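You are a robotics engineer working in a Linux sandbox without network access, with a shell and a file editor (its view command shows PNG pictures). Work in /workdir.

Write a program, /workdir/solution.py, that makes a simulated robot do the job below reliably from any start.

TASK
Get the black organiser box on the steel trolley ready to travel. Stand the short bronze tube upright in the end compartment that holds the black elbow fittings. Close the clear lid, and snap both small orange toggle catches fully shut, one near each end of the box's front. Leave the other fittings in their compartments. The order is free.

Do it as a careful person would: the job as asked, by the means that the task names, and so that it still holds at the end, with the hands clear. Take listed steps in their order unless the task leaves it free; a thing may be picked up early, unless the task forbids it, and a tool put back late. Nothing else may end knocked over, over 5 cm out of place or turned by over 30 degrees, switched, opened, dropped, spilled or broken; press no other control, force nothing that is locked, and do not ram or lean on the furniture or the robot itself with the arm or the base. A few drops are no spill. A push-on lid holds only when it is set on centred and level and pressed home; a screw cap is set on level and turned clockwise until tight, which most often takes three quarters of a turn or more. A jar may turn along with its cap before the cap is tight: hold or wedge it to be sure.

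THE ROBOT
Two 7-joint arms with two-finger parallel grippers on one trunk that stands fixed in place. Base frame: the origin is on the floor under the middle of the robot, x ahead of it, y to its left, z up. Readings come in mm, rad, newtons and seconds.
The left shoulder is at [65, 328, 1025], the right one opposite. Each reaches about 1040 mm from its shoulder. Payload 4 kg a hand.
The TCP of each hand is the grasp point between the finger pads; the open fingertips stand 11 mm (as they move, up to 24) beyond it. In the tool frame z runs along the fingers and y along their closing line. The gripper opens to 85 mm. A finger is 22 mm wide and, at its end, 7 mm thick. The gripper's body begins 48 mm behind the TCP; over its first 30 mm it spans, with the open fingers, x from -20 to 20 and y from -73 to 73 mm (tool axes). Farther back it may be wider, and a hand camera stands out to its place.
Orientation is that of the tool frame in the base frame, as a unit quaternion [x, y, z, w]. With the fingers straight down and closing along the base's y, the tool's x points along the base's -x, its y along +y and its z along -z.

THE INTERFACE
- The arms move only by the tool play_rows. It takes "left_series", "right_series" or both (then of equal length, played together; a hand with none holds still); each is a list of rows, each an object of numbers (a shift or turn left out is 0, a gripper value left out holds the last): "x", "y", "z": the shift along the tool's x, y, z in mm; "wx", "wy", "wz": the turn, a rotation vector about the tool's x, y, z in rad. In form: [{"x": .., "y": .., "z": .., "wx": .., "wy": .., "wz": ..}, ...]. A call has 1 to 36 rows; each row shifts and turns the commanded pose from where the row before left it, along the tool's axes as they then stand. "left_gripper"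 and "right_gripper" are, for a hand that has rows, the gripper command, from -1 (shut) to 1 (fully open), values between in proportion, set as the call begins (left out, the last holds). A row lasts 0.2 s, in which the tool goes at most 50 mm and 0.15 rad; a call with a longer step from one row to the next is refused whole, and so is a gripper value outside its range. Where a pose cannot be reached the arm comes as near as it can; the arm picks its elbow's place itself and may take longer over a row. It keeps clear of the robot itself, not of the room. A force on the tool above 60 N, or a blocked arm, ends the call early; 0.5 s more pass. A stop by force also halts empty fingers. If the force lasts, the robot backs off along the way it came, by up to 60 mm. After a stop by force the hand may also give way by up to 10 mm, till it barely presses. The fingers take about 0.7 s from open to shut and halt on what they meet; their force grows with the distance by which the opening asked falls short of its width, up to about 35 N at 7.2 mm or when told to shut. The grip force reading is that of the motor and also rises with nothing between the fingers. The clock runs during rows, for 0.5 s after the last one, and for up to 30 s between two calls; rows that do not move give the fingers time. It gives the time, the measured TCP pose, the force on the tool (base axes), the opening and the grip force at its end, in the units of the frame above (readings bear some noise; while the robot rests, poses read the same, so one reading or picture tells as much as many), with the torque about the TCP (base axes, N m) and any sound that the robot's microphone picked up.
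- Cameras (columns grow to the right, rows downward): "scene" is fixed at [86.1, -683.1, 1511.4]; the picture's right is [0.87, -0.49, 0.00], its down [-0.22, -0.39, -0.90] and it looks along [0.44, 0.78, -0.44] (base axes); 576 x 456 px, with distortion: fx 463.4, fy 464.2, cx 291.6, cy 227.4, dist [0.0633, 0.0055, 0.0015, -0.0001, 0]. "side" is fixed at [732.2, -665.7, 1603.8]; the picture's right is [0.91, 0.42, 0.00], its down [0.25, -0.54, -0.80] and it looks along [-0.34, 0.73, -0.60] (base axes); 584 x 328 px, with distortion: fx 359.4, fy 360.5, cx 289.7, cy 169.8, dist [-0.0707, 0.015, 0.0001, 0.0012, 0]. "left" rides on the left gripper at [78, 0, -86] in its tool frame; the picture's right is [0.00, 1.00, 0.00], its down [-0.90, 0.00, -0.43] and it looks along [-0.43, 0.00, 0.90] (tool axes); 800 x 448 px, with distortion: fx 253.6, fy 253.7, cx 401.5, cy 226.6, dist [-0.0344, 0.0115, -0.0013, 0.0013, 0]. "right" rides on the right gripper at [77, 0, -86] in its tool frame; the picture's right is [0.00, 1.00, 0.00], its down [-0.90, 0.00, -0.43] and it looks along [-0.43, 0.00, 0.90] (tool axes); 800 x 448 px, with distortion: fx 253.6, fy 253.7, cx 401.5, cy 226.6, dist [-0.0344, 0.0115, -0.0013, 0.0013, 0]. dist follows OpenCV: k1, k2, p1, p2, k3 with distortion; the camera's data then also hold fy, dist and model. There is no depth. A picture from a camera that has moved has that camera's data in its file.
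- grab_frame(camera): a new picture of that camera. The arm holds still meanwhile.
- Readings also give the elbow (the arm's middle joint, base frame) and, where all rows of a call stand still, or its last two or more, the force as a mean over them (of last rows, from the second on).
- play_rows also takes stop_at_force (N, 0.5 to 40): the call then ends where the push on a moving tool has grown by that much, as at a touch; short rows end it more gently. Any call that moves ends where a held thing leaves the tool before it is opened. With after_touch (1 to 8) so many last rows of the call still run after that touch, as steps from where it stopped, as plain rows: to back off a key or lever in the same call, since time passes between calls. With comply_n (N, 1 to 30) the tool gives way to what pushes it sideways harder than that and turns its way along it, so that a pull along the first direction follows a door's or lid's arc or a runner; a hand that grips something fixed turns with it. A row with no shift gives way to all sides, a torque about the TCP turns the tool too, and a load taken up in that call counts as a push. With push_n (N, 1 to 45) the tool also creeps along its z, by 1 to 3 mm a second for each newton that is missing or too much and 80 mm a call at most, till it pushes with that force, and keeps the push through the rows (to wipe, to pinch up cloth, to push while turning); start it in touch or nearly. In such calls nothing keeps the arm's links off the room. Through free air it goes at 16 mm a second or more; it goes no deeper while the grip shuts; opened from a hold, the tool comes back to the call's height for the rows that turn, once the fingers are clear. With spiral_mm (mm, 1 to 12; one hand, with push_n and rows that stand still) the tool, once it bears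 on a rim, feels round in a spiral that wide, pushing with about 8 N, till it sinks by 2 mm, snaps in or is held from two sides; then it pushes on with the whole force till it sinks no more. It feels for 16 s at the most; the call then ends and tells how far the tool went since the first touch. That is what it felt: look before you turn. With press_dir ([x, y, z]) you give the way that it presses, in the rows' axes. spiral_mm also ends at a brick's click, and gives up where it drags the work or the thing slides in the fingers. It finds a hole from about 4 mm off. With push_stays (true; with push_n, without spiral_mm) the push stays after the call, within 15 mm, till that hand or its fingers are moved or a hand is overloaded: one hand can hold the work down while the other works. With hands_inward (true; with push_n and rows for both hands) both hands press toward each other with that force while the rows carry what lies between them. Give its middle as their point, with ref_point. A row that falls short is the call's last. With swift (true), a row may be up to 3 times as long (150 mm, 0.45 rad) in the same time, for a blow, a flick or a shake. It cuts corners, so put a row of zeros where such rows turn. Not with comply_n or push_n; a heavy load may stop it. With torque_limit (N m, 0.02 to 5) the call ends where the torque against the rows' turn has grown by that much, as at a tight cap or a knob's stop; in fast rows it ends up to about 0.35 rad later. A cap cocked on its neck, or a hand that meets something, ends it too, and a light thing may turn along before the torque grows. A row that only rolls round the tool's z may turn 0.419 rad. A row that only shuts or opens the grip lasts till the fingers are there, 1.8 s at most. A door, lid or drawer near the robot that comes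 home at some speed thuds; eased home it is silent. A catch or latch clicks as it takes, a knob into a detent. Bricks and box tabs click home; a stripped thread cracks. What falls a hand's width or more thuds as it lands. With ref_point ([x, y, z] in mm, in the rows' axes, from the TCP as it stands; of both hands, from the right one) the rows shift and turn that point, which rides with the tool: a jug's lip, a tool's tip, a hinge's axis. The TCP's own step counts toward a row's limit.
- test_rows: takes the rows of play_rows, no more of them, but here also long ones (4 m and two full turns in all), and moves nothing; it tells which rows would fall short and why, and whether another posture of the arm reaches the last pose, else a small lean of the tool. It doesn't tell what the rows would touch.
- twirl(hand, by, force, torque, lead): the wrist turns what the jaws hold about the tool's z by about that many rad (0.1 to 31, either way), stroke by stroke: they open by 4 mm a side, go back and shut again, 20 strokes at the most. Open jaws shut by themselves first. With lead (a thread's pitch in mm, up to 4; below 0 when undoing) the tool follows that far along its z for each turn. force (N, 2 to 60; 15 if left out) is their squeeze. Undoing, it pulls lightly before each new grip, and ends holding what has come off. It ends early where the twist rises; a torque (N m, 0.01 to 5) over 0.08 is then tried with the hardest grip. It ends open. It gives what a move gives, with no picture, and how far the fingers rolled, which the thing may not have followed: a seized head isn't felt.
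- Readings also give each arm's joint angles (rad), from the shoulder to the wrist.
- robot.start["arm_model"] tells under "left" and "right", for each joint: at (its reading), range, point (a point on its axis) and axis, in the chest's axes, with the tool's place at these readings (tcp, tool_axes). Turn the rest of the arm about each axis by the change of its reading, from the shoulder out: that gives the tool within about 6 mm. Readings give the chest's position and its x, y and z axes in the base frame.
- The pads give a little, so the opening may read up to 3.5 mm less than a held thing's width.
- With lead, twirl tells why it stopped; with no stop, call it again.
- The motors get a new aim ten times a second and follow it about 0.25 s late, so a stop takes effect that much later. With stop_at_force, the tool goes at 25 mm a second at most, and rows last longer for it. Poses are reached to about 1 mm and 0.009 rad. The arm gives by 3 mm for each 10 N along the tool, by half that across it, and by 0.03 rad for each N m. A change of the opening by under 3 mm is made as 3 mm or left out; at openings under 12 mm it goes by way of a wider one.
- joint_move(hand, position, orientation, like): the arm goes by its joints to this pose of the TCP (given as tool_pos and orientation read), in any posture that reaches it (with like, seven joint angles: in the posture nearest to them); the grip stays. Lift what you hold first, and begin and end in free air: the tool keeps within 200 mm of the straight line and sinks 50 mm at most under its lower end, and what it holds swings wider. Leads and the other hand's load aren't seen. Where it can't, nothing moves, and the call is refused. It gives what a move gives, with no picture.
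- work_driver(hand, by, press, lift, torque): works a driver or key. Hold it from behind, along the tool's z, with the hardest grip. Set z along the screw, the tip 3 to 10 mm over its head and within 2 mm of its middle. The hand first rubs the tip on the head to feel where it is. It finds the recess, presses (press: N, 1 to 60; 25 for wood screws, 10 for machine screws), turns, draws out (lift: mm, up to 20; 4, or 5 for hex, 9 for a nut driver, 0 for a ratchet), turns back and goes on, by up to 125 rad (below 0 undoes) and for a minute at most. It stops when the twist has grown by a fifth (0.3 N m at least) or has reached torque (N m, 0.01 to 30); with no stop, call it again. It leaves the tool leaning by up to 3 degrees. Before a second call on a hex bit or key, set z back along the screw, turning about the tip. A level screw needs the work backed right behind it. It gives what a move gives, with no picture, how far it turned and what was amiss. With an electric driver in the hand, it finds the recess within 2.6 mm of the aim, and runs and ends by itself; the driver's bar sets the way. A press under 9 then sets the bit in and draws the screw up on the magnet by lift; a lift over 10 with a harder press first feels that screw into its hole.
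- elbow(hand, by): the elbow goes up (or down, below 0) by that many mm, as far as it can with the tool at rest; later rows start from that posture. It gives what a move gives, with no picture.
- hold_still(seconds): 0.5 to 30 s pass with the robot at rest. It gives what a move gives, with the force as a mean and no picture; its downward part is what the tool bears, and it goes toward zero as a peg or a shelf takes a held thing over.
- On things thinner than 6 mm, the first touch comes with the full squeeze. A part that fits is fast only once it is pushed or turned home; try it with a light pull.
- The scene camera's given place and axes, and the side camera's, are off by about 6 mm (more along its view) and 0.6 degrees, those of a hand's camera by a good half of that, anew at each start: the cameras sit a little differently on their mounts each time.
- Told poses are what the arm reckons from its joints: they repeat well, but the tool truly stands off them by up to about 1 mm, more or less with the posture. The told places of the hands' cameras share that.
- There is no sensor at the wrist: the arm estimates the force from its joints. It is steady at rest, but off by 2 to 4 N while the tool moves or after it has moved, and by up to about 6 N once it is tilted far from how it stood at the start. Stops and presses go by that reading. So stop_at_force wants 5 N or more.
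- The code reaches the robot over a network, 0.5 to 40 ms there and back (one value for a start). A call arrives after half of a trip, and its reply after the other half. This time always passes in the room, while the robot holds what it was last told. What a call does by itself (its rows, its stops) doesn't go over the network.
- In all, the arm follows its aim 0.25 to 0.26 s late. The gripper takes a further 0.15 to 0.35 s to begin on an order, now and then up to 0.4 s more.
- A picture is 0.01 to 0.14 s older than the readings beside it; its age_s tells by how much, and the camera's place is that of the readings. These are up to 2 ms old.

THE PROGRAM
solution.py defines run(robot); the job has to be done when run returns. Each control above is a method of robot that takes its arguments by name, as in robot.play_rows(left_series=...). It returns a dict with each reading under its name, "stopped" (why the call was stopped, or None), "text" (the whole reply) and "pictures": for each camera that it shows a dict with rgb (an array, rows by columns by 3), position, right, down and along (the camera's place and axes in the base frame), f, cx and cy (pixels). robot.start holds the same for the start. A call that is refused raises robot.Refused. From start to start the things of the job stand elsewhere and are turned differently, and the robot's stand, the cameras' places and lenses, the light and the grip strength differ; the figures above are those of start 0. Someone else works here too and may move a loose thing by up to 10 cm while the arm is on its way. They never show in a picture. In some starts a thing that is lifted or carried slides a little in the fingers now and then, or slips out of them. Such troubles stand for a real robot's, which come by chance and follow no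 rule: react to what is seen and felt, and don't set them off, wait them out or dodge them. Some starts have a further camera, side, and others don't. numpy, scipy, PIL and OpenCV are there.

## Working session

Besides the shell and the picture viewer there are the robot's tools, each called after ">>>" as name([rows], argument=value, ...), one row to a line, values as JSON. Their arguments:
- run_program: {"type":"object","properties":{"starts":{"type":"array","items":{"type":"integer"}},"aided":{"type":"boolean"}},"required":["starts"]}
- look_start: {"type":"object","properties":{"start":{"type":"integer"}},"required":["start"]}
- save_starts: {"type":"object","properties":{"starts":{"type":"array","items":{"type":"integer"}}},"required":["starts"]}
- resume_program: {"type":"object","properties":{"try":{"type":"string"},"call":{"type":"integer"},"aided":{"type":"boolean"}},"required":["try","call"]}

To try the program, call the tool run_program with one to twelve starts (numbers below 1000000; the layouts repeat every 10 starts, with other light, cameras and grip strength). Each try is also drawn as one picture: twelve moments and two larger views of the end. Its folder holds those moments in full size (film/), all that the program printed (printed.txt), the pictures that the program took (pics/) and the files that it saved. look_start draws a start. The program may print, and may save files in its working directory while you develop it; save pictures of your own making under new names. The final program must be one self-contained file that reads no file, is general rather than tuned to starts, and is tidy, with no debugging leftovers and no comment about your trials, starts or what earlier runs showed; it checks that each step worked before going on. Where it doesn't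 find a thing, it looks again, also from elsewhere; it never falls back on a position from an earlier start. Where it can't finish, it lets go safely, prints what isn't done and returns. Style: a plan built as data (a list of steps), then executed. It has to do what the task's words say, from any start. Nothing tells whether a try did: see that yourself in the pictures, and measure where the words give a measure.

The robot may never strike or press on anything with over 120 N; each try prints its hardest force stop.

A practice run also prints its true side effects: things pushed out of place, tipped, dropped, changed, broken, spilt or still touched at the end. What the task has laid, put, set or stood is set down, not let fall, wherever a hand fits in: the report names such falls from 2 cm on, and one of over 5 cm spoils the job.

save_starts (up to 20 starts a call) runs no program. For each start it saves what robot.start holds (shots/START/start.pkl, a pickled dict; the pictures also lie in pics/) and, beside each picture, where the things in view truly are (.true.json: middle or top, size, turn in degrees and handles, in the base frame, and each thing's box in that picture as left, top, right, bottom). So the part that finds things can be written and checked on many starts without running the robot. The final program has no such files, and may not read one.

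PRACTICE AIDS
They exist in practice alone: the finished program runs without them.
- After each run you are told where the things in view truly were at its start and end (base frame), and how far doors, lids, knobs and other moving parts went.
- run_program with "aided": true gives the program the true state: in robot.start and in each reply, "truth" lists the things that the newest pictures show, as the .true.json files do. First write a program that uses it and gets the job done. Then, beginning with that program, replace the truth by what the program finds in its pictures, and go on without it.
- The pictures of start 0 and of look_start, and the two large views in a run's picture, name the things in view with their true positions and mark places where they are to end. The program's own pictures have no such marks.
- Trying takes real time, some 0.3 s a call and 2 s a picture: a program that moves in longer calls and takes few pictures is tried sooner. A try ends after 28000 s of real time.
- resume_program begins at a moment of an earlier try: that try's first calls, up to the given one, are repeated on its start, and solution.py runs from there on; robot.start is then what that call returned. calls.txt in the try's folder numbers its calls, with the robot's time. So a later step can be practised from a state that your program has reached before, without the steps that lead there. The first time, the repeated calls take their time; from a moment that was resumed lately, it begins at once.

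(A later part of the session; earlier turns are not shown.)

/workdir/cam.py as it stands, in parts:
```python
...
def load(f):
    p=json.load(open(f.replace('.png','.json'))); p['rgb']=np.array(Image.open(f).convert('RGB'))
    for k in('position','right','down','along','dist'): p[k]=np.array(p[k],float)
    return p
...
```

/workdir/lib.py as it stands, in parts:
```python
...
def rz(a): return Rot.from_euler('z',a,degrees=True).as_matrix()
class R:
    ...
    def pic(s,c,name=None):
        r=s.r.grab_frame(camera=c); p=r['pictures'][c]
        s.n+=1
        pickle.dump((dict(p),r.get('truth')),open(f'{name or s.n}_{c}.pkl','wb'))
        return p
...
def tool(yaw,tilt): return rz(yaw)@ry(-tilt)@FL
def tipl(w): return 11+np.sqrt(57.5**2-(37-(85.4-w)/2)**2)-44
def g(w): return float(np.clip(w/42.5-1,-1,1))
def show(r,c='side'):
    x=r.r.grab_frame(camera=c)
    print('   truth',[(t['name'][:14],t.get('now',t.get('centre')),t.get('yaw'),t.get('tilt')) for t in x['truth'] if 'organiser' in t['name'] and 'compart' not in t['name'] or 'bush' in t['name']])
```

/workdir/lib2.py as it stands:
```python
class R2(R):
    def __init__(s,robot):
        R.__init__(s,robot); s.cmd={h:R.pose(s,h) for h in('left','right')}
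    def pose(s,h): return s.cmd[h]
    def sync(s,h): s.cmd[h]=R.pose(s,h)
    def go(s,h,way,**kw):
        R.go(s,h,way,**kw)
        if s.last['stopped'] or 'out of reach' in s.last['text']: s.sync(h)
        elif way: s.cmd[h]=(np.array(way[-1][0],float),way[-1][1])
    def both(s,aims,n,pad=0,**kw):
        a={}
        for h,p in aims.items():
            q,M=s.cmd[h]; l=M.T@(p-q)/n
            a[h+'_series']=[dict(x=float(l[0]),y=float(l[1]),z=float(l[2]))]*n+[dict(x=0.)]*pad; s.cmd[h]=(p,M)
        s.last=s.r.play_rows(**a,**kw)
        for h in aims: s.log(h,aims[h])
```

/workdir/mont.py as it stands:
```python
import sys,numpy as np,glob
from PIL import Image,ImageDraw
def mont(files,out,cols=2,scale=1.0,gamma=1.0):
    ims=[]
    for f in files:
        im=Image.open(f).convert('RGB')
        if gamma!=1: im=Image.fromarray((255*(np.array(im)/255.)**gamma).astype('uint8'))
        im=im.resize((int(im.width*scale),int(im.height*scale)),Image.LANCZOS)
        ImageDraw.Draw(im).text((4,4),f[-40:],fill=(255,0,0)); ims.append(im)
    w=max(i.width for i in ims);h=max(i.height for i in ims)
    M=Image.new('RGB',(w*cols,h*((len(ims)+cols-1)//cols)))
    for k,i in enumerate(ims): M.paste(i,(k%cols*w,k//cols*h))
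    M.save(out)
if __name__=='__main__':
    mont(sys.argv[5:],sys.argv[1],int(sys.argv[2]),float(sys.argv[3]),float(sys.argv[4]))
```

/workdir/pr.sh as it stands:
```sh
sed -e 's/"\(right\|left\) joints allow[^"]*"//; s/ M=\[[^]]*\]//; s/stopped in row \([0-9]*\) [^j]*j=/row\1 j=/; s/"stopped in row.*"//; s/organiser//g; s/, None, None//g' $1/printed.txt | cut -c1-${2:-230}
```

>>> resume_program(try="runs/003_start0", call=59, aided=true)

```text
start 0: the program ran to its end; ended at 153 s after 65 calls; force stops 0; side effects: none; picture: runs/006_start0/film.png
truly, at the start (base frame, mm): bronze bush middle [595.0, 235.0, 931.0], turned 154.0 degrees; organiser box front compartment top [586.0, -230.0, 924.0], turned 0.0 degrees; organiser box lid middle [675.0, -120.0, 1076.0], turned to 75.0 degrees (shut 0.0, open 100.0); near organiser catch middle [459.0, -245.0, 957.0], turned to 45.0 degrees (shut 0.0, open 70.0); far organiser catch middle [459.0, 5.0, 957.0], turned to 45.0 degrees (shut 0.0, open 70.0); six millimetre elbow fitting middle [507.0, -249.0, 932.0], turned -4.0 degrees; six millimetre elbow fitting middle [508.0, -210.0, 932.0], turned 0.0 degrees; six millimetre elbow fitting middle [548.0, -209.0, 932.0], turned 1.0 degrees; six millimetre elbow fitting middle [587.0, -249.0, 932.0], turned 0.0 degrees; slot nut middle [511.0, -154.0, 928.0], turned -5.0 degrees; slot nut middle [541.0, -153.0, 928.0], turned 4.0 degrees; slot nut middle [571.0, -153.0, 928.0], turned 0.0 degrees; organiser box middle [579.0, -120.0, 942.0], turned 0.0 degrees; six millimetre elbow fitting middle [663.0, -251.0, 932.0], turned -2.0 degrees; slot nut middle [630.0, -154.0, 928.0], turned -3.0 degrees; six millimetre push-in fitting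 middle [509.0, -44.0, 938.0], turned 2.0 degrees
truly, at the end (base frame, mm): organiser box lid middle [590.0, -119.0, 973.0], turned to -0.0 degrees (shut 0.0, open 100.0); near organiser catch middle [476.0, -245.0, 970.0], turned to 0.0 degrees (shut 0.0, open 70.0); far organiser catch middle [472.0, 5.0, 970.0], turned to 0.0 degrees (shut 0.0, open 70.0); organiser box middle [583.0, -119.0, 942.0], turned 1.0 degrees; parts tray middle [726.0, 170.0, 935.0], turned -175.0 degrees
truly, parts that move: organiser box lid turns from 0 (shut) to 100 (open) degrees: 75 at the start, -0 to 75 on the way, -0 at the end; near organiser catch turns from 0 (shut) to 70 (open) degrees: 45 at the start, -0 to 45.1 on the way, 0 at the end; far organiser catch turns from 0 (shut) to 70 (open) degrees: 45 at the start, 0 to 45.3 on the way, 0 at the end
t joints allow a turn about the tool's z of: [3.84, -2.618]", "right joints allow a turn about the tool's z of: [4.538, -2.967]"]
t=140.6 left aim=[708.8   5.  986.8] pos=[709.6, 6.1, 987.2] F=[1.1, 0.3, 1.8] M=[0.15, -0.07, 0.05] open=0.0 ff=27.8 stop=None j=[0.39, 0.9, -0.44, 0.77, 0.58, 1.26, -0.74] ["left joints allow a turn about the tool's z of: [3.84, -2.618]", "right joints allow a turn about the tool's z of: [4.538, -2.967]"]
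   truth [('organiser box ', -0.0, None, None), ('near organiser', 0.0, None, None), ('far organiser ', -0.0, None, None), ('organiser box', [583.0, -119.0, 942.0], 1.0, 0)]
t=141.9 right aim=[430.5  -3.9 990.9] pos=[430.4, -5.0, 988.9] F=[0.6, 1.9, -0.1] M=[-0.1, 0.05, -0.06] open=0.0 ff=28.0 stop=None j=[2.65, -0.66, 1.85, 1.87, 0.22, 0.68, 0.82] ["left joints allow a turn about the tool's z of: [3.84, -2.443]", "right joints allow a turn about the tool's z of: [4.538, -3.142]"]
t=141.9 left aim=[720.8   5.  986.8] pos=[720.7, 5.0, 986.1] F=[0.6, 0.2, -0.6] M=[0.06, -0.07, 0.04] open=0.0 ff=28.0 stop=None j=[0.4, 0.93, -0.44, 0.7, 0.57, 1.29, -0.71] ["left joints allow a turn about the tool's z of: [3.84, -2.443]", "right joints allow a turn about the tool's z of: [4.538, -3.142]"]
   truth [('organiser box ', -0.0, None, None), ('near organiser', 0.0, None, None), ('far organiser ', 0.0, None, None), ('organiser box', [583.0, -119.0, 942.0], 1.0, 0)]
t=146.8 right aim=[ 386. -380. 1090.] pos=[386.0, -380.5, 1089.0] F=[-1.5, 2.4, 0.8] M=[-0.35, -0.14, -0.3] open=0.0 ff=27.6 stop=None j=[0.74, -0.31, 0.69, 1.97, 0.24, 1.07, -0.12] ["right joints allow a turn about the tool's z of: [3.316, -4.189]"]
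t=150.3 left aim=[ 386.  140. 1090.] pos=[385.7, 140.3, 1088.9] F=[1.1, 1.9, 0.2] M=[-0.13, 0.0, -0.11] open=0.0 ff=27.9 stop=None j=[0.14, -0.04, -0.55, 1.81, 0.23, 1.09, -0.77] ["left joints allow a turn about the tool's z of: [3.84, -2.269]"]
   truth [('organiser box ', -0.0, None, None), ('near organiser', 0.0, None, None), ('far organiser ', 0.0, None, None), ('organiser box', [583.0, -119.0, 942.0], 1.0, 0)]
t=152.8 right aim=[ 436. -120. 1080.] pos=[435.8, -119.7, 1077.9] F=[-0.3, 1.0, 1.5] M=[-0.02, 0.21, -0.34] open=0.0 ff=27.7 stop=None j=[0.86, 0.02, 0.11, 1.87, 0.45, 0.91, -0.98] ["right joints allow a turn about the tool's z of: [2.094, -4.014]"]
   truth [('organiser box ', -0.0, None, None), ('near organiser', 0.0, None, None), ('far organiser ', 0.0, None, None), ('organiser box', [583.0, -119.0, 942.0], 1.0, 0)]
```

```bash
cd /workdir; sh pr.sh runs/006_start0 260 | sed 's/ j=\[[^]]*\]//; s/(.bronze bush[^)]*), //; s/ open=.*stop=/ /'; ls runs/006_start0/pics | grep png | grep -v side| tr '\n' ' '
```

```text
t=74.6 right aim=[ 710.8 -245.   986.8] pos=[709.9, -246.3, 985.7] F=[-0.9, 0.3, 1.7] None []
t=75.7 right aim=[ 704.8 -245.   986.8] pos=[705.6, -246.8, 986.6] F=[3.4, -0.1, 2.4] None []
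   truth [(' box ', -0.0), ('near ', 45.1), ('far  ', 45.1), (' box', [577.0, -120.0, 942.0], 0.0, 0)]
t=82.6 left aim=[ 425.7 -236.1  972.8] pos=[426.1, -236.5, 973.1] F=[-0.3, 0.2, 2.3] None []
t=84.0 left aim=[ 434.7 -236.1  972.8] pos=[429.6, -237.1, 974.6] F=[-6.7, 2.1, 4.1] None []
   truth [(' box ', -0.0), ('near ', 43.1), ('far  ', 45.1), (' box', [577.0, -120.0, 942.0], -1.0, 0)]
t=87.7 left aim=[ 455.  -236.1  989.8] pos=[448.8, -237.2, 986.2] F=[-5.9, 1.7, -2.3] None []
   truth [(' box ', -0.0), ('near ', 5.5), ('far  ', 45.1), (' box', [578.0, -120.0, 942.0], 0.0, 0)]
t=89.4 left aim=[ 460.5 -236.1  990.9] pos=[450.6, -238.7, 986.8] F=[-10.8, 1.2, -2.9] None [, "right joints allow a turn about the tool's z of: [2.793, -3.665]"]
t=89.4 right aim=[ 704.8 -245.   986.8] pos=[707.6, -246.4, 987.7] F=[9.2, 1.6, 3.7] None [, "right joints allow a turn about the tool's z of: [2.793, -3.665]"]
   truth [(' box ', -0.0), ('near ', 4.8), ('far  ', 45.2), (' box', [578.0, -121.0, 942.0], 0.0, 0)]
t=91.2 left aim=[ 463.5 -236.1  990.9] pos=[450.7, -238.7, 986.9] F=[-13.7, 2.6, -2.6] None [, "right joints allow a turn about the tool's z of: [2.793, -3.665]"]
t=91.2 right aim=[ 701.8 -245.   986.8] pos=[707.3, -246.5, 987.7] F=[15.9, 2.0, 2.2] None [, "right joints allow a turn about the tool's z of: [2.793, -3.665]"]
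   truth [(' box ', -0.0), ('near ', 4.4), ('far  ', 45.2), (' box', [578.0, -121.0, 942.0], 0.0, 0)]
t=92.9 left aim=[ 466.5 -236.1  990.9] pos=[452.1, -239.1, 987.9] F=[-17.7, 5.5, 0.0] None [, "right joints allow a turn about the tool's z of: [2.967, -3.665]", 'heard: click']
t=92.9 right aim=[ 698.8 -245.   986.8] pos=[705.6, -247.4, 988.1] F=[17.5, 0.6, 2.0] None [, "right joints allow a turn about the tool's z of: [2.967, -3.665]", 'heard: click']
   truth [(' box ', -0.0), ('near ', -0.0), ('far  ', 45.2), (' box', [577.0, -122.0, 942.0], 0.0, 0)]
t=94.6 left aim=[ 469.5 -236.1  990.9] pos=[451.3, -240.1, 988.0] F=[-22.0, 5.9, 1.0] None [, "right joints allow a turn about the tool's z of: [2.967, -3.665]"]
t=94.6 right aim=[ 695.8 -245.   986.8] pos=[704.7, -248.3, 988.3] F=[23.1, -0.2, 2.7] None [, "right joints allow a turn about the tool's z of: [2.967, -3.665]"]
   truth [(' box ', -0.0), ('near ', -0.0), ('far  ', 45.2), (' box', [576.0, -123.0, 942.0], 0.0, 0)]
t=96.3 left aim=[ 472.5 -236.1  990.9] pos=[450.4, -241.1, 988.1] F=[-26.1, 7.0, 1.6] None [, "right joints allow a turn about the tool's z of: [3.142, -3.665]"]
t=96.3 right aim=[ 692.8 -245.   986.8] pos=[703.7, -248.9, 988.5] F=[26.1, 0.5, 1.4] None [, "right joints allow a turn about the tool's z of: [3.142, -3.665]"]
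   truth [(' box ', -0.0), ('near ', -0.0), ('far  ', 45.2), (' box', [575.0, -124.0, 942.0], 0.0, 0)]
t=98.1 left aim=[ 475.5 -236.1  990.9] pos=[449.4, -242.0, 988.0] F=[-30.3, 7.2, 1.8] None [, "right joints allow a turn about the tool's z of: [3.316, -3.84]"]
t=98.1 right aim=[ 689.8 -245.   986.8] pos=[702.3, -249.7, 988.8] F=[31.4, -0.8, -0.1] None [, "right joints allow a turn about the tool's z of: [3.316, -3.84]"]
   truth [(' box ', -0.0), ('near ', -0.0), ('far  ', 45.2), (' box', [574.0, -125.0, 942.0], 0.0, 0)]
t=99.8 left aim=[ 478.5 -236.1  990.9] pos=[448.8, -242.7, 988.1] F=[-32.1, 6.5, 2.5] None [, "right joints allow a turn about the tool's z of: [3.491, -3.84]"]
t=99.8 right aim=[ 686.8 -245.   986.8] pos=[701.6, -250.2, 989.0] F=[35.2, -1.9, 0.7] None [, "right joints allow a turn about the tool's z of: [3.491, -3.84]"]
   truth [(' box ', -0.0), ('near ', -0.0), ('far  ', 45.2), (' box', [573.0, -125.0, 942.0], 0.0, 0)]
t=101.2 left aim=[ 456.5 -236.1  990.9] pos=[454.0, -237.6, 989.7] F=[-2.5, 1.1, -0.4] None [, "right joints allow a turn about the tool's z of: [2.618, -3.665]"]
t=101.2 right aim=[ 708.8 -245.   986.8] pos=[708.9, -245.4, 985.8] F=[1.1, 0.9, 4.2] None [, "right joints allow a turn about the tool's z of: [2.618, -3.665]"]
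   truth [(' box ', -0.0), ('near ', -0.0), ('far  ', 45.2), (' box', [579.0, -121.0, 942.0], 0.0, 0)]
t=102.5 left aim=[ 430.5 -236.1  990.9] pos=[429.8, -236.5, 991.3] F=[2.2, 1.8, 1.9] None [, "right joints allow a turn about the tool's z of: [1.745, -3.665]"]
t=102.5 right aim=[ 720.8 -245.   986.8] pos=[720.8, -245.6, 985.4] F=[-0.6, 2.3, 1.0] None [, "right joints allow a turn about the tool's z of: [1.745, -3.665]"]
   truth [(' box ', -0.0), ('near ', 0.0), ('far  ', 45.2), (' box', [579.0, -121.0, 942.0], 0.0, 0)]
t=107.5 left aim=[ 386.  140. 1090.] pos=[385.4, 139.9, 1090.4] F=[0.6, -0.2, -0.6] None []
t=111.7 right aim=[ 386. -380. 1090.] pos=[386.8, -380.1, 1089.1] F=[0.0, 2.3, 1.9] None []
   truth [(' box ', -0.0), ('near ', 0.0), ('far  ', 45.2), (' box', [579.0, -121.0, 942.0], 0.0, 0)]
t=115.4 left aim=[710.8   5.  986.8] pos=[710.6, 5.1, 986.9] F=[-1.3, 1.5, -0.7] None []
t=116.5 left aim=[704.8   5.  986.8] pos=[705.8, 5.6, 987.6] F=[3.0, 0.4, -0.4] None []
   truth [(' box ', -0.0), ('near ', 0.0), ('far  ', 45.2), (' box', [578.0, -121.0, 942.0], 0.0, 0)]
t=122.0 right aim=[425.7  -3.9 972.8] pos=[425.4, -4.8, 970.4] F=[0.1, 1.8, -0.1] None []
t=123.3 right aim=[434.7  -3.9 972.8] pos=[431.1, -5.0, 971.1] F=[-7.7, -2.3, 2.7] None []
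   truth [(' box ', -0.0), ('near ', 0.0), ('far  ', 44.7), (' box', [578.0, -121.0, 942.0], 0.0, 0)]
t=127.0 right aim=[455.   -3.9 989.8] pos=[450.6, -4.2, 985.5] F=[-7.2, 0.7, -2.9] None []
   truth [(' box ', -0.0), ('near ', 0.0), ('far  ', 5.0), (' box', [579.0, -120.0, 942.0], 0.0, 0)]
t=128.8 right aim=[460.5  -3.9 990.9] pos=[454.2, -3.9, 986.8] F=[-9.3, 0.8, -2.6] None [, "right joints allow a turn about the tool's z of: [4.538, -2.967]", 'heard: click']
t=128.8 left aim=[704.8   5.  986.8] pos=[706.7, 6.3, 988.4] F=[6.9, -0.3, 1.6] None [, "right joints allow a turn about the tool's z of: [4.538, -2.967]", 'heard: click']
   truth [(' box ', -0.0), ('near ', 0.0), ('far  ', 0.0), (' box', [579.0, -119.0, 942.0], 0.0, 0)]
t=130.5 right aim=[463.5  -3.9 990.9] pos=[454.4, -3.6, 986.9] F=[-13.6, -0.3, -1.1] None [, "right joints allow a turn about the tool's z of: [4.538, -2.967]"]
t=130.5 left aim=[701.8   5.  986.8] pos=[706.7, 6.6, 988.5] F=[12.5, -1.9, 1.2] None [, "right joints allow a turn about the tool's z of: [4.538, -2.967]"]
   truth [(' box ', -0.0), ('near ', 0.0), ('far  ', -0.0), (' box', [579.0, -119.0, 942.0], 0.0, 0)]
t=132.2 right aim=[466.5  -3.9 990.9] pos=[454.7, -3.0, 987.1] F=[-19.1, -0.4, -0.2] None [, "right joints allow a turn about the tool's z of: [4.538, -2.967]"]
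t=132.2 left aim=[698.8   5.  986.8] pos=[706.3, 7.8, 988.6] F=[18.9, -1.7, 0.4] None [, "right joints allow a turn about the tool's z of: [4.538, -2.967]"]
   truth [(' box ', -0.0), ('near ', 0.0), ('far  ', -0.0), (' box', [580.0, -118.0, 942.0], 0.0, 0)]
t=134.0 right aim=[469.5  -3.9 990.9] pos=[454.7, -1.8, 987.1] F=[-23.2, -0.6, 1.1] None [, "right joints allow a turn about the tool's z of: [4.538, -2.967]"]
t=134.0 left aim=[695.8   5.  986.8] pos=[706.1, 10.0, 988.8] F=[22.8, -0.8, -0.1] None [, "right joints allow a turn about the tool's z of: [4.538, -2.967]"]
   truth [(' box ', -0.0), ('near ', 0.0), ('far  ', -0.0), (' box', [580.0, -117.0, 942.0], 1.0, 0)]
t=135.7 right aim=[472.5  -3.9 990.9] pos=[454.6, -1.4, 987.1] F=[-27.0, -0.3, 1.6] None [, "right joints allow a turn about the tool's z of: [4.538, -2.967]"]
t=135.7 left aim=[692.8   5.  986.8] pos=[705.8, 11.0, 989.2] F=[27.3, -1.7, 0.5] None [, "right joints allow a turn about the tool's z of: [4.538, -2.967]"]
   truth [(' box ', -0.0), ('near ', 0.0), ('far  ', -0.0), (' box', [580.0, -116.0, 942.0], 1.0, 0)]
t=137.4 right aim=[475.5  -3.9 990.9] pos=[454.5, -1.1, 987.1] F=[-31.4, -0.4, 3.0] None [, "right joints allow a turn about the tool's z of: [4.538, -2.967]"]
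t=137.4 left aim=[689.8   5.  986.8] pos=[705.7, 12.7, 989.4] F=[32.3, -1.8, -0.7] None [, "right joints allow a turn about the tool's z of: [4.538, -2.967]"]
   truth [(' box ', -0.0), ('near ', 0.0), ('far  ', -0.0), (' box', [581.0, -115.0, 942.0], 1.0, 0)]
t=139.2 right aim=[478.5  -3.9 990.9] pos=[454.2, -1.0, 987.2] F=[-34.1, 0.2, 5.4] None [, "right joints allow a turn about the tool's z of: [4.538, -2.967]"]
t=139.2 left aim=[686.8   5.  986.8] pos=[705.5, 13.7, 989.6] F=[35.2, -1.9, -1.3] None [, "right joints allow a turn about the tool's z of: [4.538, -2.967]"]
   truth [(' box ', -0.0), ('near ', 0.0), ('far  ', -0.0), (' box', [581.0, -114.0, 942.0], 1.0, 0)]
t=140.6 right aim=[456.5  -3.9 990.9] pos=[456.8, -4.4, 989.2] F=[-1.4, 1.2, -0.6] None [, "right joints allow a turn about the tool's z of: [4.538, -2.967]"]
t=140.6 left aim=[708.8   5.  986.8] pos=[709.6, 6.1, 987.2] F=[1.1, 0.3, 1.8] None [, "right joints allow a turn about the tool's z of: [4.538, -2.967]"]
   truth [(' box ', -0.0), ('near ', 0.0), ('far  ', -0.0), (' box', [583.0, -119.0, 942.0], 1.0, 0)]
t=141.9 right aim=[430.5  -3.9 990.9] pos=[430.4, -5.0, 988.9] F=[0.6, 1.9, -0.1] None [, "right joints allow a turn about the tool's z of: [4.538, -3.142]"]
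t=141.9 left aim=[720.8   5.  986.8] pos=[720.7, 5.0, 986.1] F=[0.6, 0.2, -0.6] None [, "right joints allow a turn about the tool's z of: [4.538, -3.142]"]
   truth [(' box ', -0.0), ('near ', 0.0), ('far  ', 0.0), (' box', [583.0, -119.0, 942.0], 1.0, 0)]
t=146.8 right aim=[ 386. -380. 1090.] pos=[386.0, -380.5, 1089.0] F=[-1.5, 2.4, 0.8] None []
t=150.3 left aim=[ 386.  140. 1090.] pos=[385.7, 140.3, 1088.9] F=[1.1, 1.9, 0.2] None []
   truth [(' box ', -0.0), ('near ', 0.0), ('far  ', 0.0), (' box', [583.0, -119.0, 942.0], 1.0, 0)]
t=152.8 right aim=[ 436. -120. 1080.] pos=[435.8, -119.7, 1077.9] F=[-0.3, 1.0, 1.5] None []
   truth [(' box ', -0.0), ('near ', 0.0), ('far  ', 0.0), (' box', [583.0, -119.0, 942.0], 1.0, 0)]
099_scene.png 100_left.png 135_scene.png 136_right.png 146_right.png 
```

```bash
cd /workdir; python3 mont.py pics/a.png 2 1 0.8 runs/006_start0/pics/{099_scene,100_left,146_right}.png runs/005_start0/pics/139_right.png
```

```text
(no output)
```

View /workdir/pics/a.png

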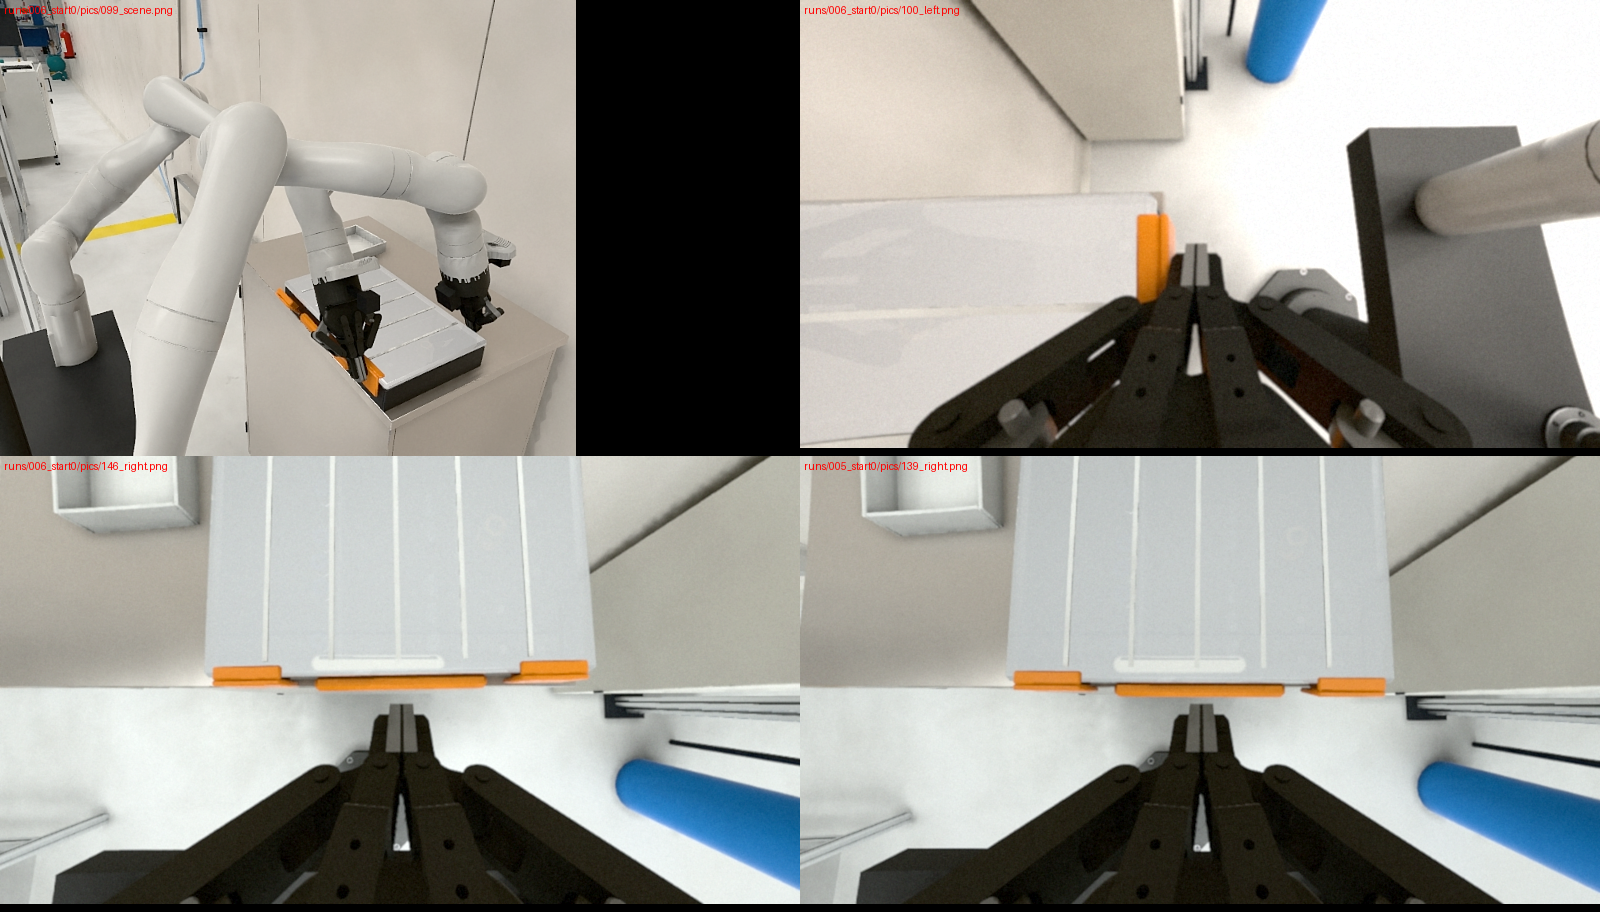

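```bash
cd /workdir; cat >> lib2.py <<'E'
_log=open('log.txt','a')
def print(*a):
    _log.write(' '.join(str(x) for x in a)+'\n'); _log.flush()
E
cat > exp4.py <<'E'
def run(robot):
    r=R2(robot)
    T={t['name']:t for t in (r.truth['things'] if isinstance(r.truth,dict) else r.truth)}
    for h,y in(('right',-335),('left',335)):
        r.last=robot.joint_move(hand=h,position=[380,y,1130],orientation=Rot.from_matrix(tool(0,20)).as_quat().tolist(),like=[0,0,0,1.7,0,1.1,0]); r.sync(h)
    r.go('left',[([300,480,1130],tool(20,0))])
    def look(name):
        p=r.pic('right',name); x=pickle.load(open(name+'_right.pkl','rb'))[1]
        pickle.dump((dict(p),x,R.pose(r,'right'),r.last['right_opening']),open(name+'_right.pkl','wb'))
        T.update({t['name']:t for t in x})
    r.go('right',[([420,-70,1190],tool(0,35))],pad=2); look('v0')
    def frame():
        c=T['organiser box front compartment']; a=np.array(T['far organiser catch']['pivot']); b=np.array(T['near organiser catch']['pivot'])
        yaw=np.degrees(np.arctan2(-(a-b)[0],(a-b)[1])); B=rz(yaw); O=(a+b)/2+B@[106,0,-30]
        return yaw,(lambda *p:O+B@np.array(p,float))
    yaw,W=frame()
    r.go('right',[(W(-110,-70,190),tool(yaw+45,25))],pad=2); look('v1')
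    r.go('right',[(W(-110,70,190),tool(yaw-40,25))],pad=2); look('v2')
    r.go('right',[(W(-170,0,130),tool(yaw,55))],pad=2); look('v3')
    r.go('right',[(W(-125,-100,150),tool(yaw,30))],pad=2); look('v4')
    r.go('right',[(W(-125,100,170),tool(yaw,30))],pad=2); look('v5')
    for k in range(3):
        b=np.array(T['bronze bush']['centre']); b[2]=920
        py=45 if b[1]>290 or b[0]>590 else 10
        M=tool(py,30); d=M[:,2]; f=rz(py)[:,0]
        tip=b+3*f+[0,0,11.5]
        r.go('right',[(tip-d*24.3+[0,0,100],M)],grip=g(48),pad=2); look(f'h{k}')
        if np.hypot(*(T['bronze bush']['centre']-b)[:2])<3: break
        print('MOVED',b,T['bronze bush'])
    for dz in (7,3.5):
        r.go('right',[(tip-d*24.3+[0,0,dz],M)],grip=g(48),step=15)
        r.go('right',[],grip=-1,pad=1); r.go('right',[],grip=g(48),pad=1)
    r.go('right',[(tip-d*24.3,M)],step=8,pad=2); look('g0')
    r.go('right',[],grip=-1,pad=1); look('g1')
    r.go('right',[(tip-d*24.3+[0,0,65],M)],step=15); look('g2'); print(T['bronze bush'])
    yaw,W=frame()
    N=tool(yaw,30); tip=W(45,-98,15.5)-N[:,2]*24.3
    r.go('right',[(W(-20,150,105),tool(20,30)),(W(0,-98,105),N),(tip+[0,0,55],N)],pad=2); look('c0'); print(T['bronze bush'])
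    r.go('right',[(tip+[0,0,10],N)],step=10)
    r.go('right',[(tip+[0,0,-4],N)],step=1.5,stop_at_force=6); look('c1')
    r.go('right',[],grip=g(32),pad=2)
    r.go('right',[(tip+[0,0,60],N)],step=15,pad=2); look('c2')
    r.go('right',[(W(-125,-100,150),N)],pad=2); look('c3'); print(T['bronze bush'])
    yaw,W=frame()
    def lid(a,rho,n):
        a=np.radians(a); return W(112-rho*np.cos(a)+n*np.sin(a),0,46+rho*np.sin(a)+n*np.cos(a))
    def strad(a,w,back=0):
        t=np.interp(a,[5,75],[55,28]); M=tool(yaw,t)@rz(90)
        return lid(a,204,6.5-0.13*(90-a-t))-M[:,2]*(tipl(w)+back),M
    r.go('right',[(W(-110,0,310),tool(yaw,35))],grip=1,pad=2); look('l0')
    p,M=strad(75,34)
    r.go('right',[(W(-70,0,335),M),(p+[-15,0,45],M),(p,M)],pad=1); look('l1')
    r.go('right',[],grip=g(34),pad=1); show(r)
    r.go('right',[strad(a,34) for a in np.linspace(75,40,14)[1:]]); show(r)
    r.go('right',[strad(a,34) for a in np.linspace(40,6,18)[1:]]); show(r); look('l2')
    p,M=strad(6,34); B=rz(yaw)
    r.go('right',[(p+B@[-9,0,-4],M),(p+B@[-22,0,-10],M)],step=1.5); show(r)
    r.go('right',[(p+B@[-50,0,10],M),(W(-150,0,170),tool(yaw,30))],grip=g(34),pad=2); look('l3')
    r.go('right',[(W(-170,0,110),tool(yaw,45))],grip=1,pad=2); look('l4')
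E
cat lib.py lib2.py exp4.py > solution.py
```

```text
(no output)
```

>>> run_program(starts=[1,2,4,5,7,9], aided=true)

```text
start 1: the program ran to its end; ended at 86 s after 56 calls; force stops 0; side effects: none; picture: runs/007_start1/film.png
truly, at the start (base frame, mm): bronze bush middle [541.0, 224.0, 931.0], turned 135.0 degrees; organiser box front compartment top [561.0, -100.0, 924.0], turned -6.0 degrees; organiser box lid middle [662.0, -1.0, 1076.0], turned to 75.0 degrees (shut 0.0, open 100.0); near organiser catch middle [433.0, -101.0, 957.0], turned to 45.0 degrees (shut 0.0, open 70.0); far organiser catch middle [461.0, 147.0, 957.0], turned to 45.0 degrees (shut 0.0, open 70.0); six millimetre elbow fitting middle [481.0, -111.0, 932.0], turned -10.0 degrees; six millimetre push-in fitting middle [505.0, 93.0, 938.0], turned -5.0 degrees; six millimetre elbow fitting middle [560.0, -120.0, 932.0], turned -7.0 degrees; six millimetre elbow fitting middle [485.0, -72.0, 932.0], turned -6.0 degrees; six millimetre elbow fitting middle [526.0, -76.0, 932.0], turned -5.0 degrees; six millimetre push-in fitting middle [556.0, 86.0, 938.0], turned -6.0 degrees; six millimetre push-in fitting middle [581.0, 85.0, 938.0], turned -8.0 degrees; six millimetre elbow fitting middle [636.0, -129.0, 932.0], turned -8.0 degrees; six millimetre push-in fitting middle [607.0, 80.0, 938.0], turned -8.0 degrees; slot nut middle [495.0, -17.0, 928.0], turned -11.0 degrees; slot nut middle [525.0, -19.0, 928.0], turned -2.0 degrees
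truly, at the end (base frame, mm): bronze bush middle [605.0, -91.0, 935.0], turned 120.0 degrees; organiser box front compartment top [561.0, -100.0, 924.0], turned -6.0 degrees; organiser box lid middle [573.0, 9.0, 973.0], turned to -0.0 degrees (shut 0.0, open 100.0); near organiser catch middle [433.0, -101.0, 957.0], turned to 45.1 degrees (shut 0.0, open 70.0); far organiser catch middle [461.0, 147.0, 957.0], turned to 45.1 degrees (shut 0.0, open 70.0); slot nut middle [495.0, -17.0, 928.0], turned -11.0 degrees; six millimetre push-in fitting middle [505.0, 93.0, 938.0], turned -5.0 degrees; slot nut middle [525.0, -19.0, 928.0], turned -2.0 degrees; six millimetre elbow fitting middle [485.0, -72.0, 932.0], turned -6.0 degrees; six millimetre push-in fitting middle [556.0, 86.0, 938.0], turned -6.0 degrees; organiser box middle [566.0, 10.0, 942.0], turned -6.0 degrees; slot nut middle [555.0, -22.0, 928.0], turned -6.0 degrees; six millimetre elbow fitting middle [526.0, -76.0, 932.0], turned -5.0 degrees; six millimetre elbow fitting middle [481.0, -111.0, 932.0], turned -10.0 degrees; six millimetre push-in fitting middle [581.0, 85.0, 938.0], turned -8.0 degrees; six millimetre elbow fitting middle [560.0, -120.0, 932.0], turned -7.0 degrees
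truly, parts that move: organiser box lid turns from 0 (shut) to 100 (open) degrees: 75 at the start, -0 to 75.9 on the way, -0 at the end; near organiser catch turns from 0 (shut) to 70 (open) degrees: 45 at the start, 45 to 45.1 on the way, 45.1 at the end; far organiser catch turns from 0 (shut) to 70 (open) degrees: 45 at the start, 45 to 45.1 on the way, 45.1 at the end

start 2: the program ran to its end; ended at 91 s after 56 calls; force stops 0; side effects: none; picture: runs/007_start2/film.png
truly, at the start (base frame, mm): bronze bush middle [601.0, 309.0, 931.0], turned 139.0 degrees; organiser box front compartment top [597.0, -180.0, 924.0], turned 0.0 degrees; organiser box lid middle [686.0, -70.0, 1076.0], turned to 75.0 degrees (shut 0.0, open 100.0); near organiser catch middle [470.0, -195.0, 957.0], turned to 45.0 degrees (shut 0.0, open 70.0); far organiser catch middle [470.0, 55.0, 957.0], turned to 45.0 degrees (shut 0.0, open 70.0); six millimetre elbow fitting middle [518.0, -199.0, 932.0], turned -4.0 degrees; six millimetre elbow fitting middle [519.0, -160.0, 932.0], turned 0.0 degrees; six millimetre elbow fitting middle [559.0, -159.0, 932.0], turned 1.0 degrees; six millimetre elbow fitting middle [598.0, -199.0, 932.0], turned 0.0 degrees; slot nut middle [522.0, -104.0, 928.0], turned -5.0 degrees; slot nut middle [552.0, -103.0, 928.0], turned 4.0 degrees; slot nut middle [582.0, -103.0, 928.0], turned 0.0 degrees; six millimetre elbow fitting middle [674.0, -201.0, 932.0], turned -2.0 degrees; organiser box middle [590.0, -70.0, 942.0], turned 0.0 degrees; slot nut middle [641.0, -104.0, 928.0], turned -3.0 degrees; six millimetre push-in fitting middle [520.0, 6.0, 938.0], turned 2.0 degrees
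truly, at the end (base frame, mm): bronze bush middle [639.0, -169.0, 935.0], turned 95.0 degrees; organiser box front compartment top [597.0, -180.0, 924.0], turned 0.0 degrees; organiser box lid middle [597.0, -70.0, 973.0], turned to -0.0 degrees (shut 0.0, open 100.0); near organiser catch middle [470.0, -195.0, 957.0], turned to 45.1 degrees (shut 0.0, open 70.0); far organiser catch middle [470.0, 55.0, 957.0], turned to 45.1 degrees (shut 0.0, open 70.0); slot nut middle [522.0, -104.0, 928.0], turned -5.0 degrees; six millimetre push-in fitting middle [520.0, 6.0, 938.0], turned 2.0 degrees; slot nut middle [552.0, -103.0, 928.0], turned 4.0 degrees; six millimetre push-in fitting middle [572.0, 4.0, 938.0], turned 1.0 degrees; six millimetre elbow fitting middle [559.0, -159.0, 932.0], turned 1.0 degrees; six millimetre elbow fitting middle [518.0, -199.0, 932.0], turned -4.0 degrees; organiser box middle [590.0, -70.0, 942.0], turned 0.0 degrees; slot nut middle [582.0, -103.0, 928.0], turned 0.0 degrees; six millimetre push-in fitting middle [597.0, 6.0, 938.0], turned -2.0 degrees; six millimetre push-in fitting middle [623.0, 4.0, 938.0], turned -1.0 degrees; six millimetre elbow fitting middle [598.0, -199.0, 932.0], turned 0.0 degrees
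truly, parts that move: organiser box lid turns from 0 (shut) to 100 (open) degrees: 75 at the start, -0 to 75.7 on the way, -0 at the end; near organiser catch turns from 0 (shut) to 70 (open) degrees: 45 at the start, 45 to 45.1 on the way, 45.1 at the end; far organiser catch turns from 0 (shut) to 70 (open) degrees: 45 at the start, 45 to 45.1 on the way, 45.1 at the end

start 4: the program ran to its end; ended at 89 s after 56 calls; force stops 0; side effects: none; picture: runs/007_start4/film.png
truly, at the start (base frame, mm): bronze bush middle [498.0, 178.0, 931.0], turned 174.0 degrees; organiser box front compartment top [584.0, -144.0, 924.0], turned -2.0 degrees; organiser box lid middle [678.0, -38.0, 1076.0], turned to 75.0 degrees (shut 0.0, open 100.0); near organiser catch middle [457.0, -153.0, 957.0], turned to 45.0 degrees (shut 0.0, open 70.0); far organiser catch middle [468.0, 96.0, 957.0], turned to 45.0 degrees (shut 0.0, open 70.0); six millimetre elbow fitting middle [505.0, -160.0, 932.0], turned -6.0 degrees; six millimetre elbow fitting middle [507.0, -120.0, 932.0], turned -2.0 degrees; six millimetre elbow fitting middle [584.0, -163.0, 932.0], turned -3.0 degrees; six millimetre elbow fitting middle [547.0, -122.0, 932.0], turned -2.0 degrees; slot nut middle [513.0, -65.0, 928.0], turned -7.0 degrees; six millimetre push-in fitting middle [516.0, 45.0, 938.0], turned -1.0 degrees; slot nut middle [543.0, -65.0, 928.0], turned 2.0 degrees; six millimetre elbow fitting middle [661.0, -168.0, 932.0], turned -4.0 degrees; slot nut middle [573.0, -66.0, 928.0], turned -3.0 degrees; six millimetre push-in fitting middle [567.0, 41.0, 938.0], turned -2.0 degrees; six millimetre push-in fitting middle [592.0, 42.0, 938.0], turned -4.0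 degrees
truly, at the end (base frame, mm): bronze bush middle [626.0, -133.0, 935.0], turned 174.0 degrees; organiser box front compartment top [584.0, -144.0, 924.0], turned -3.0 degrees; organiser box lid middle [589.0, -34.0, 973.0], turned to -0.0 degrees (shut 0.0, open 100.0); near organiser catch middle [457.0, -153.0, 957.0], turned to 45.1 degrees (shut 0.0, open 70.0); far organiser catch middle [468.0, 96.0, 957.0], turned to 45.1 degrees (shut 0.0, open 70.0); slot nut middle [513.0, -65.0, 928.0], turned -7.0 degrees; six millimetre push-in fitting middle [516.0, 45.0, 938.0], turned -1.0 degrees; slot nut middle [543.0, -65.0, 928.0], turned 2.0 degrees; six millimetre elbow fitting middle [507.0, -120.0, 932.0], turned -2.0 degrees; six millimetre push-in fitting middle [567.0, 41.0, 938.0], turned -2.0 degrees; organiser box middle [582.0, -34.0, 942.0], turned -3.0 degrees; slot nut middle [573.0, -66.0, 928.0], turned -3.0 degrees; six millimetre elbow fitting middle [547.0, -122.0, 932.0], turned -2.0 degrees; six millimetre elbow fitting middle [505.0, -160.0, 932.0], turned -6.0 degrees; six millimetre push-in fitting middle [592.0, 42.0, 938.0], turned -4.0 degrees; six millimetre push-in fitting middle [618.0, 39.0, 938.0], turned -4.0 degrees
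truly, parts that move: organiser box lid turns from 0 (shut) to 100 (open) degrees: 75 at the start, -0 to 75.8 on the way, -0 at the end; near organiser catch turns from 0 (shut) to 70 (open) degrees: 45 at the start, 45 to 45.1 on the way, 45.1 at the end; far organiser catch turns from 0 (shut) to 70 (open) degrees: 45 at the start, 45 to 45.1 on the way, 45.1 at the end

start 5: the program ran to its end; ended at 94 s after 56 calls; force stops 0; side effects: none; picture: runs/007_start5/film.png
truly, at the start (base frame, mm): bronze bush middle [546.0, 217.0, 931.0], turned -17.0 degrees; organiser box front compartment top [663.0, -238.0, 924.0], turned 5.0 degrees; organiser box lid middle [742.0, -120.0, 1076.0], turned to 75.0 degrees (shut 0.0, open 100.0); near organiser catch middle [538.0, -264.0, 957.0], turned to 45.0 degrees (shut 0.0, open 70.0); far organiser catch middle [516.0, -15.0, 957.0], turned to 45.0 degrees (shut 0.0, open 70.0); six millimetre elbow fitting middle [586.0, -264.0, 932.0], turned 1.0 degrees; six millimetre elbow fitting middle [583.0, -225.0, 932.0], turned 6.0 degrees; slot nut middle [582.0, -169.0, 928.0], turned 0.0 degrees; six millimetre elbow fitting middle [623.0, -220.0, 932.0], turned 6.0 degrees; slot nut middle [611.0, -165.0, 928.0], turned 10.0 degrees; six millimetre elbow fitting middle [665.0, -257.0, 932.0], turned 5.0 degrees; slot nut middle [641.0, -162.0, 928.0], turned 5.0 degrees; six millimetre push-in fitting middle [570.0, -59.0, 938.0], turned 7.0 degrees; organiser box middle [646.0, -129.0, 942.0], turned 5.0 degrees; six millimetre push-in fitting middle [621.0, -56.0, 938.0], turned 6.0 degrees; slot nut middle [700.0, -158.0, 928.0], turned 2.0 degrees
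truly, at the end (base frame, mm): bronze bush middle [705.0, -218.0, 935.0], turned -21.0 degrees; organiser box front compartment top [663.0, -238.0, 924.0], turned 5.0 degrees; organiser box lid middle [653.0, -128.0, 973.0], turned to -0.0 degrees (shut 0.0, open 100.0); near organiser catch middle [538.0, -264.0, 957.0], turned to 45.1 degrees (shut 0.0, open 70.0); far organiser catch middle [516.0, -15.0, 957.0], turned to 45.1 degrees (shut 0.0, open 70.0); slot nut middle [582.0, -169.0, 928.0], turned 0.0 degrees; six millimetre push-in fitting middle [570.0, -59.0, 938.0], turned 7.0 degrees; slot nut middle [611.0, -165.0, 928.0], turned 10.0 degrees; six millimetre push-in fitting middle [621.0, -56.0, 938.0], turned 6.0 degrees; six millimetre elbow fitting middle [586.0, -264.0, 932.0], turned 1.0 degrees; organiser box middle [646.0, -129.0, 942.0], turned 5.0 degrees; slot nut middle [641.0, -162.0, 928.0], turned 5.0 degrees; six millimetre push-in fitting middle [646.0, -52.0, 938.0], turned 3.0 degrees; six millimetre push-in fitting middle [672.0, -52.0, 938.0], turned 4.0 degrees; six millimetre elbow fitting middle [665.0, -257.0, 932.0], turned 5.0 degrees; slot nut middle [700.0, -158.0, 928.0], turned 2.0 degrees
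truly, parts that move: organiser box lid turns from 0 (shut) to 100 (open) degrees: 75 at the start, -0 to 75.4 on the way, -0 at the end; near organiser catch turns from 0 (shut) to 70 (open) degrees: 45 at the start, 45 to 45.1 on the way, 45.1 at the end; far organiser catch turns from 0 (shut) to 70 (open) degrees: 45 at the start, 45 to 45.1 on the way, 45.1 at the end

start 7: the program ran to its end; ended at 92 s after 56 calls; force stops 0; side effects: none; picture: runs/007_start7/film.png
truly, at the start (base frame, mm): bronze bush middle [514.0, 197.0, 931.0], turned -162.0 degrees; organiser box front compartment top [643.0, -242.0, 924.0], turned -1.0 degrees; organiser box lid middle [734.0, -134.0, 1076.0], turned to 75.0 degrees (shut 0.0, open 100.0); near organiser catch middle [516.0, -255.0, 957.0], turned to 45.0 degrees (shut 0.0, open 70.0); far organiser catch middle [520.0, -5.0, 957.0], turned to 45.0 degrees (shut 0.0, open 70.0); six millimetre elbow fitting middle [564.0, -260.0, 932.0], turned -5.0 degrees; six millimetre elbow fitting middle [565.0, -221.0, 932.0], turned -1.0 degrees; six millimetre elbow fitting middle [606.0, -221.0, 932.0], turned 0.0 degrees; slot nut middle [570.0, -165.0, 928.0], turned -6.0 degrees; six millimetre elbow fitting middle [643.0, -261.0, 932.0], turned -1.0 degrees; slot nut middle [599.0, -164.0, 928.0], turned 3.0 degrees; slot nut middle [630.0, -165.0, 928.0], turned -1.0 degrees; organiser box middle [638.0, -132.0, 942.0], turned -1.0 degrees; six millimetre push-in fitting middle [570.0, -55.0, 938.0], turned 1.0 degrees; six millimetre elbow fitting middle [720.0, -264.0, 932.0], turned -3.0 degrees; slot nut middle [689.0, -167.0, 928.0], turned -4.0 degrees
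truly, at the end (base frame, mm): bronze bush middle [517.0, 130.0, 931.0], turned -158.0 degrees; organiser box front compartment top [643.0, -242.0, 924.0], turned -1.0 degrees; organiser box lid middle [645.0, -132.0, 973.0], turned to -0.0 degrees (shut 0.0, open 100.0); near organiser catch middle [516.0, -255.0, 957.0], turned to 45.1 degrees (shut 0.0, open 70.0); far organiser catch middle [520.0, -5.0, 957.0], turned to 45.1 degrees (shut 0.0, open 70.0); slot nut middle [570.0, -165.0, 928.0], turned -6.0 degrees; six millimetre push-in fitting middle [570.0, -55.0, 938.0], turned 1.0 degrees; slot nut middle [599.0, -164.0, 928.0], turned 3.0 degrees; six millimetre push-in fitting middle [621.0, -57.0, 938.0], turned 0.0 degrees; six millimetre elbow fitting middle [564.0, -260.0, 932.0], turned -5.0 degrees; organiser box middle [638.0, -132.0, 942.0], turned -1.0 degrees; slot nut middle [630.0, -165.0, 928.0], turned -1.0 degrees; six millimetre push-in fitting middle [646.0, -56.0, 938.0], turned -3.0 degrees; six millimetre elbow fitting middle [643.0, -261.0, 932.0], turned -1.0 degrees; slot nut middle [689.0, -167.0, 928.0], turned -4.0 degrees; slot nut middle [720.0, -167.0, 928.0], turned -2.0 degrees
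truly, parts that move: organiser box lid turns from 0 (shut) to 100 (open) degrees: 75 at the start, -0 to 75.9 on the way, -0 at the end; near organiser catch turns from 0 (shut) to 70 (open) degrees: 45 at the start, 45 to 45.1 on the way, 45.1 at the end; far organiser catch turns from 0 (shut) to 70 (open) degrees: 45 at the start, 45 to 45.1 on the way, 45.1 at the end

start 9: the program ran to its end; ended at 93 s after 56 calls; force stops 0; side effects: none; picture: runs/007_start9/film.png
truly, at the start (base frame, mm): bronze bush middle [654.0, 116.0, 931.0], turned 108.0 degrees; organiser box front compartment top [600.0, -265.0, 924.0], turned -6.0 degrees; organiser box lid middle [700.0, -165.0, 1076.0], turned to 75.0 degrees (shut 0.0, open 100.0); near organiser catch middle [472.0, -268.0, 957.0], turned to 45.0 degrees (shut 0.0, open 70.0); far organiser catch middle [497.0, -19.0, 957.0], turned to 45.0 degrees (shut 0.0, open 70.0); six millimetre elbow fitting middle [520.0, -277.0, 932.0], turned -10.0 degrees; six millimetre elbow fitting middle [524.0, -238.0, 932.0], turned -5.0 degrees; six millimetre elbow fitting middle [564.0, -241.0, 932.0], turned -5.0 degrees; slot nut middle [533.0, -182.0, 928.0], turned -11.0 degrees; six millimetre elbow fitting middle [599.0, -285.0, 932.0], turned -6.0 degrees; slot nut middle [563.0, -184.0, 928.0], turned -1.0 degrees; slot nut middle [593.0, -187.0, 928.0], turned -6.0 degrees; organiser box middle [604.0, -155.0, 942.0], turned -6.0 degrees; six millimetre elbow fitting middle [675.0, -294.0, 932.0], turned -8.0 degrees; six millimetre push-in fitting middle [542.0, -73.0, 938.0], turned -4.0 degrees; slot nut middle [652.0, -194.0, 928.0], turned -9.0 degrees
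truly, at the end (base frame, mm): organiser box front compartment top [600.0, -265.0, 924.0], turned -6.0 degrees; organiser box lid middle [611.0, -156.0, 973.0], turned to -0.0 degrees (shut 0.0, open 100.0); near organiser catch middle [472.0, -268.0, 957.0], turned to 45.1 degrees (shut 0.0, open 70.0); far organiser catch middle [497.0, -19.0, 957.0], turned to 45.1 degrees (shut 0.0, open 70.0); slot nut middle [533.0, -182.0, 928.0], turned -11.0 degrees; six millimetre push-in fitting middle [542.0, -73.0, 938.0], turned -4.0 degrees; slot nut middle [563.0, -184.0, 928.0], turned -1.0 degrees; six millimetre elbow fitting middle [520.0, -277.0, 932.0], turned -10.0 degrees; six millimetre push-in fitting middle [594.0, -80.0, 938.0], turned -5.0 degrees; organiser box middle [604.0, -155.0, 942.0], turned -6.0 degrees; slot nut middle [593.0, -187.0, 928.0], turned -6.0 degrees; six millimetre push-in fitting middle [619.0, -80.0, 938.0], turned -8.0 degrees; six millimetre push-in fitting middle [644.0, -85.0, 938.0], turned -7.0 degrees; six millimetre elbow fitting middle [599.0, -285.0, 932.0], turned -6.0 degrees; slot nut middle [652.0, -194.0, 928.0], turned -9.0 degrees; slot nut middle [683.0, -197.0, 928.0], turned -7.0 degrees
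truly, parts that move: organiser box lid turns from 0 (shut) to 100 (open) degrees: 75 at the start, -0 to 75.6 on the way, -0 at the end; near organiser catch turns from 0 (shut) to 70 (open) degrees: 45 at the start, 45 to 45.1 on the way, 45.1 at the end; far organiser catch turns from 0 (shut) to 70 (open) degrees: 45 at the start, 45 to 45.1 on the way, 45.1 at the end
```

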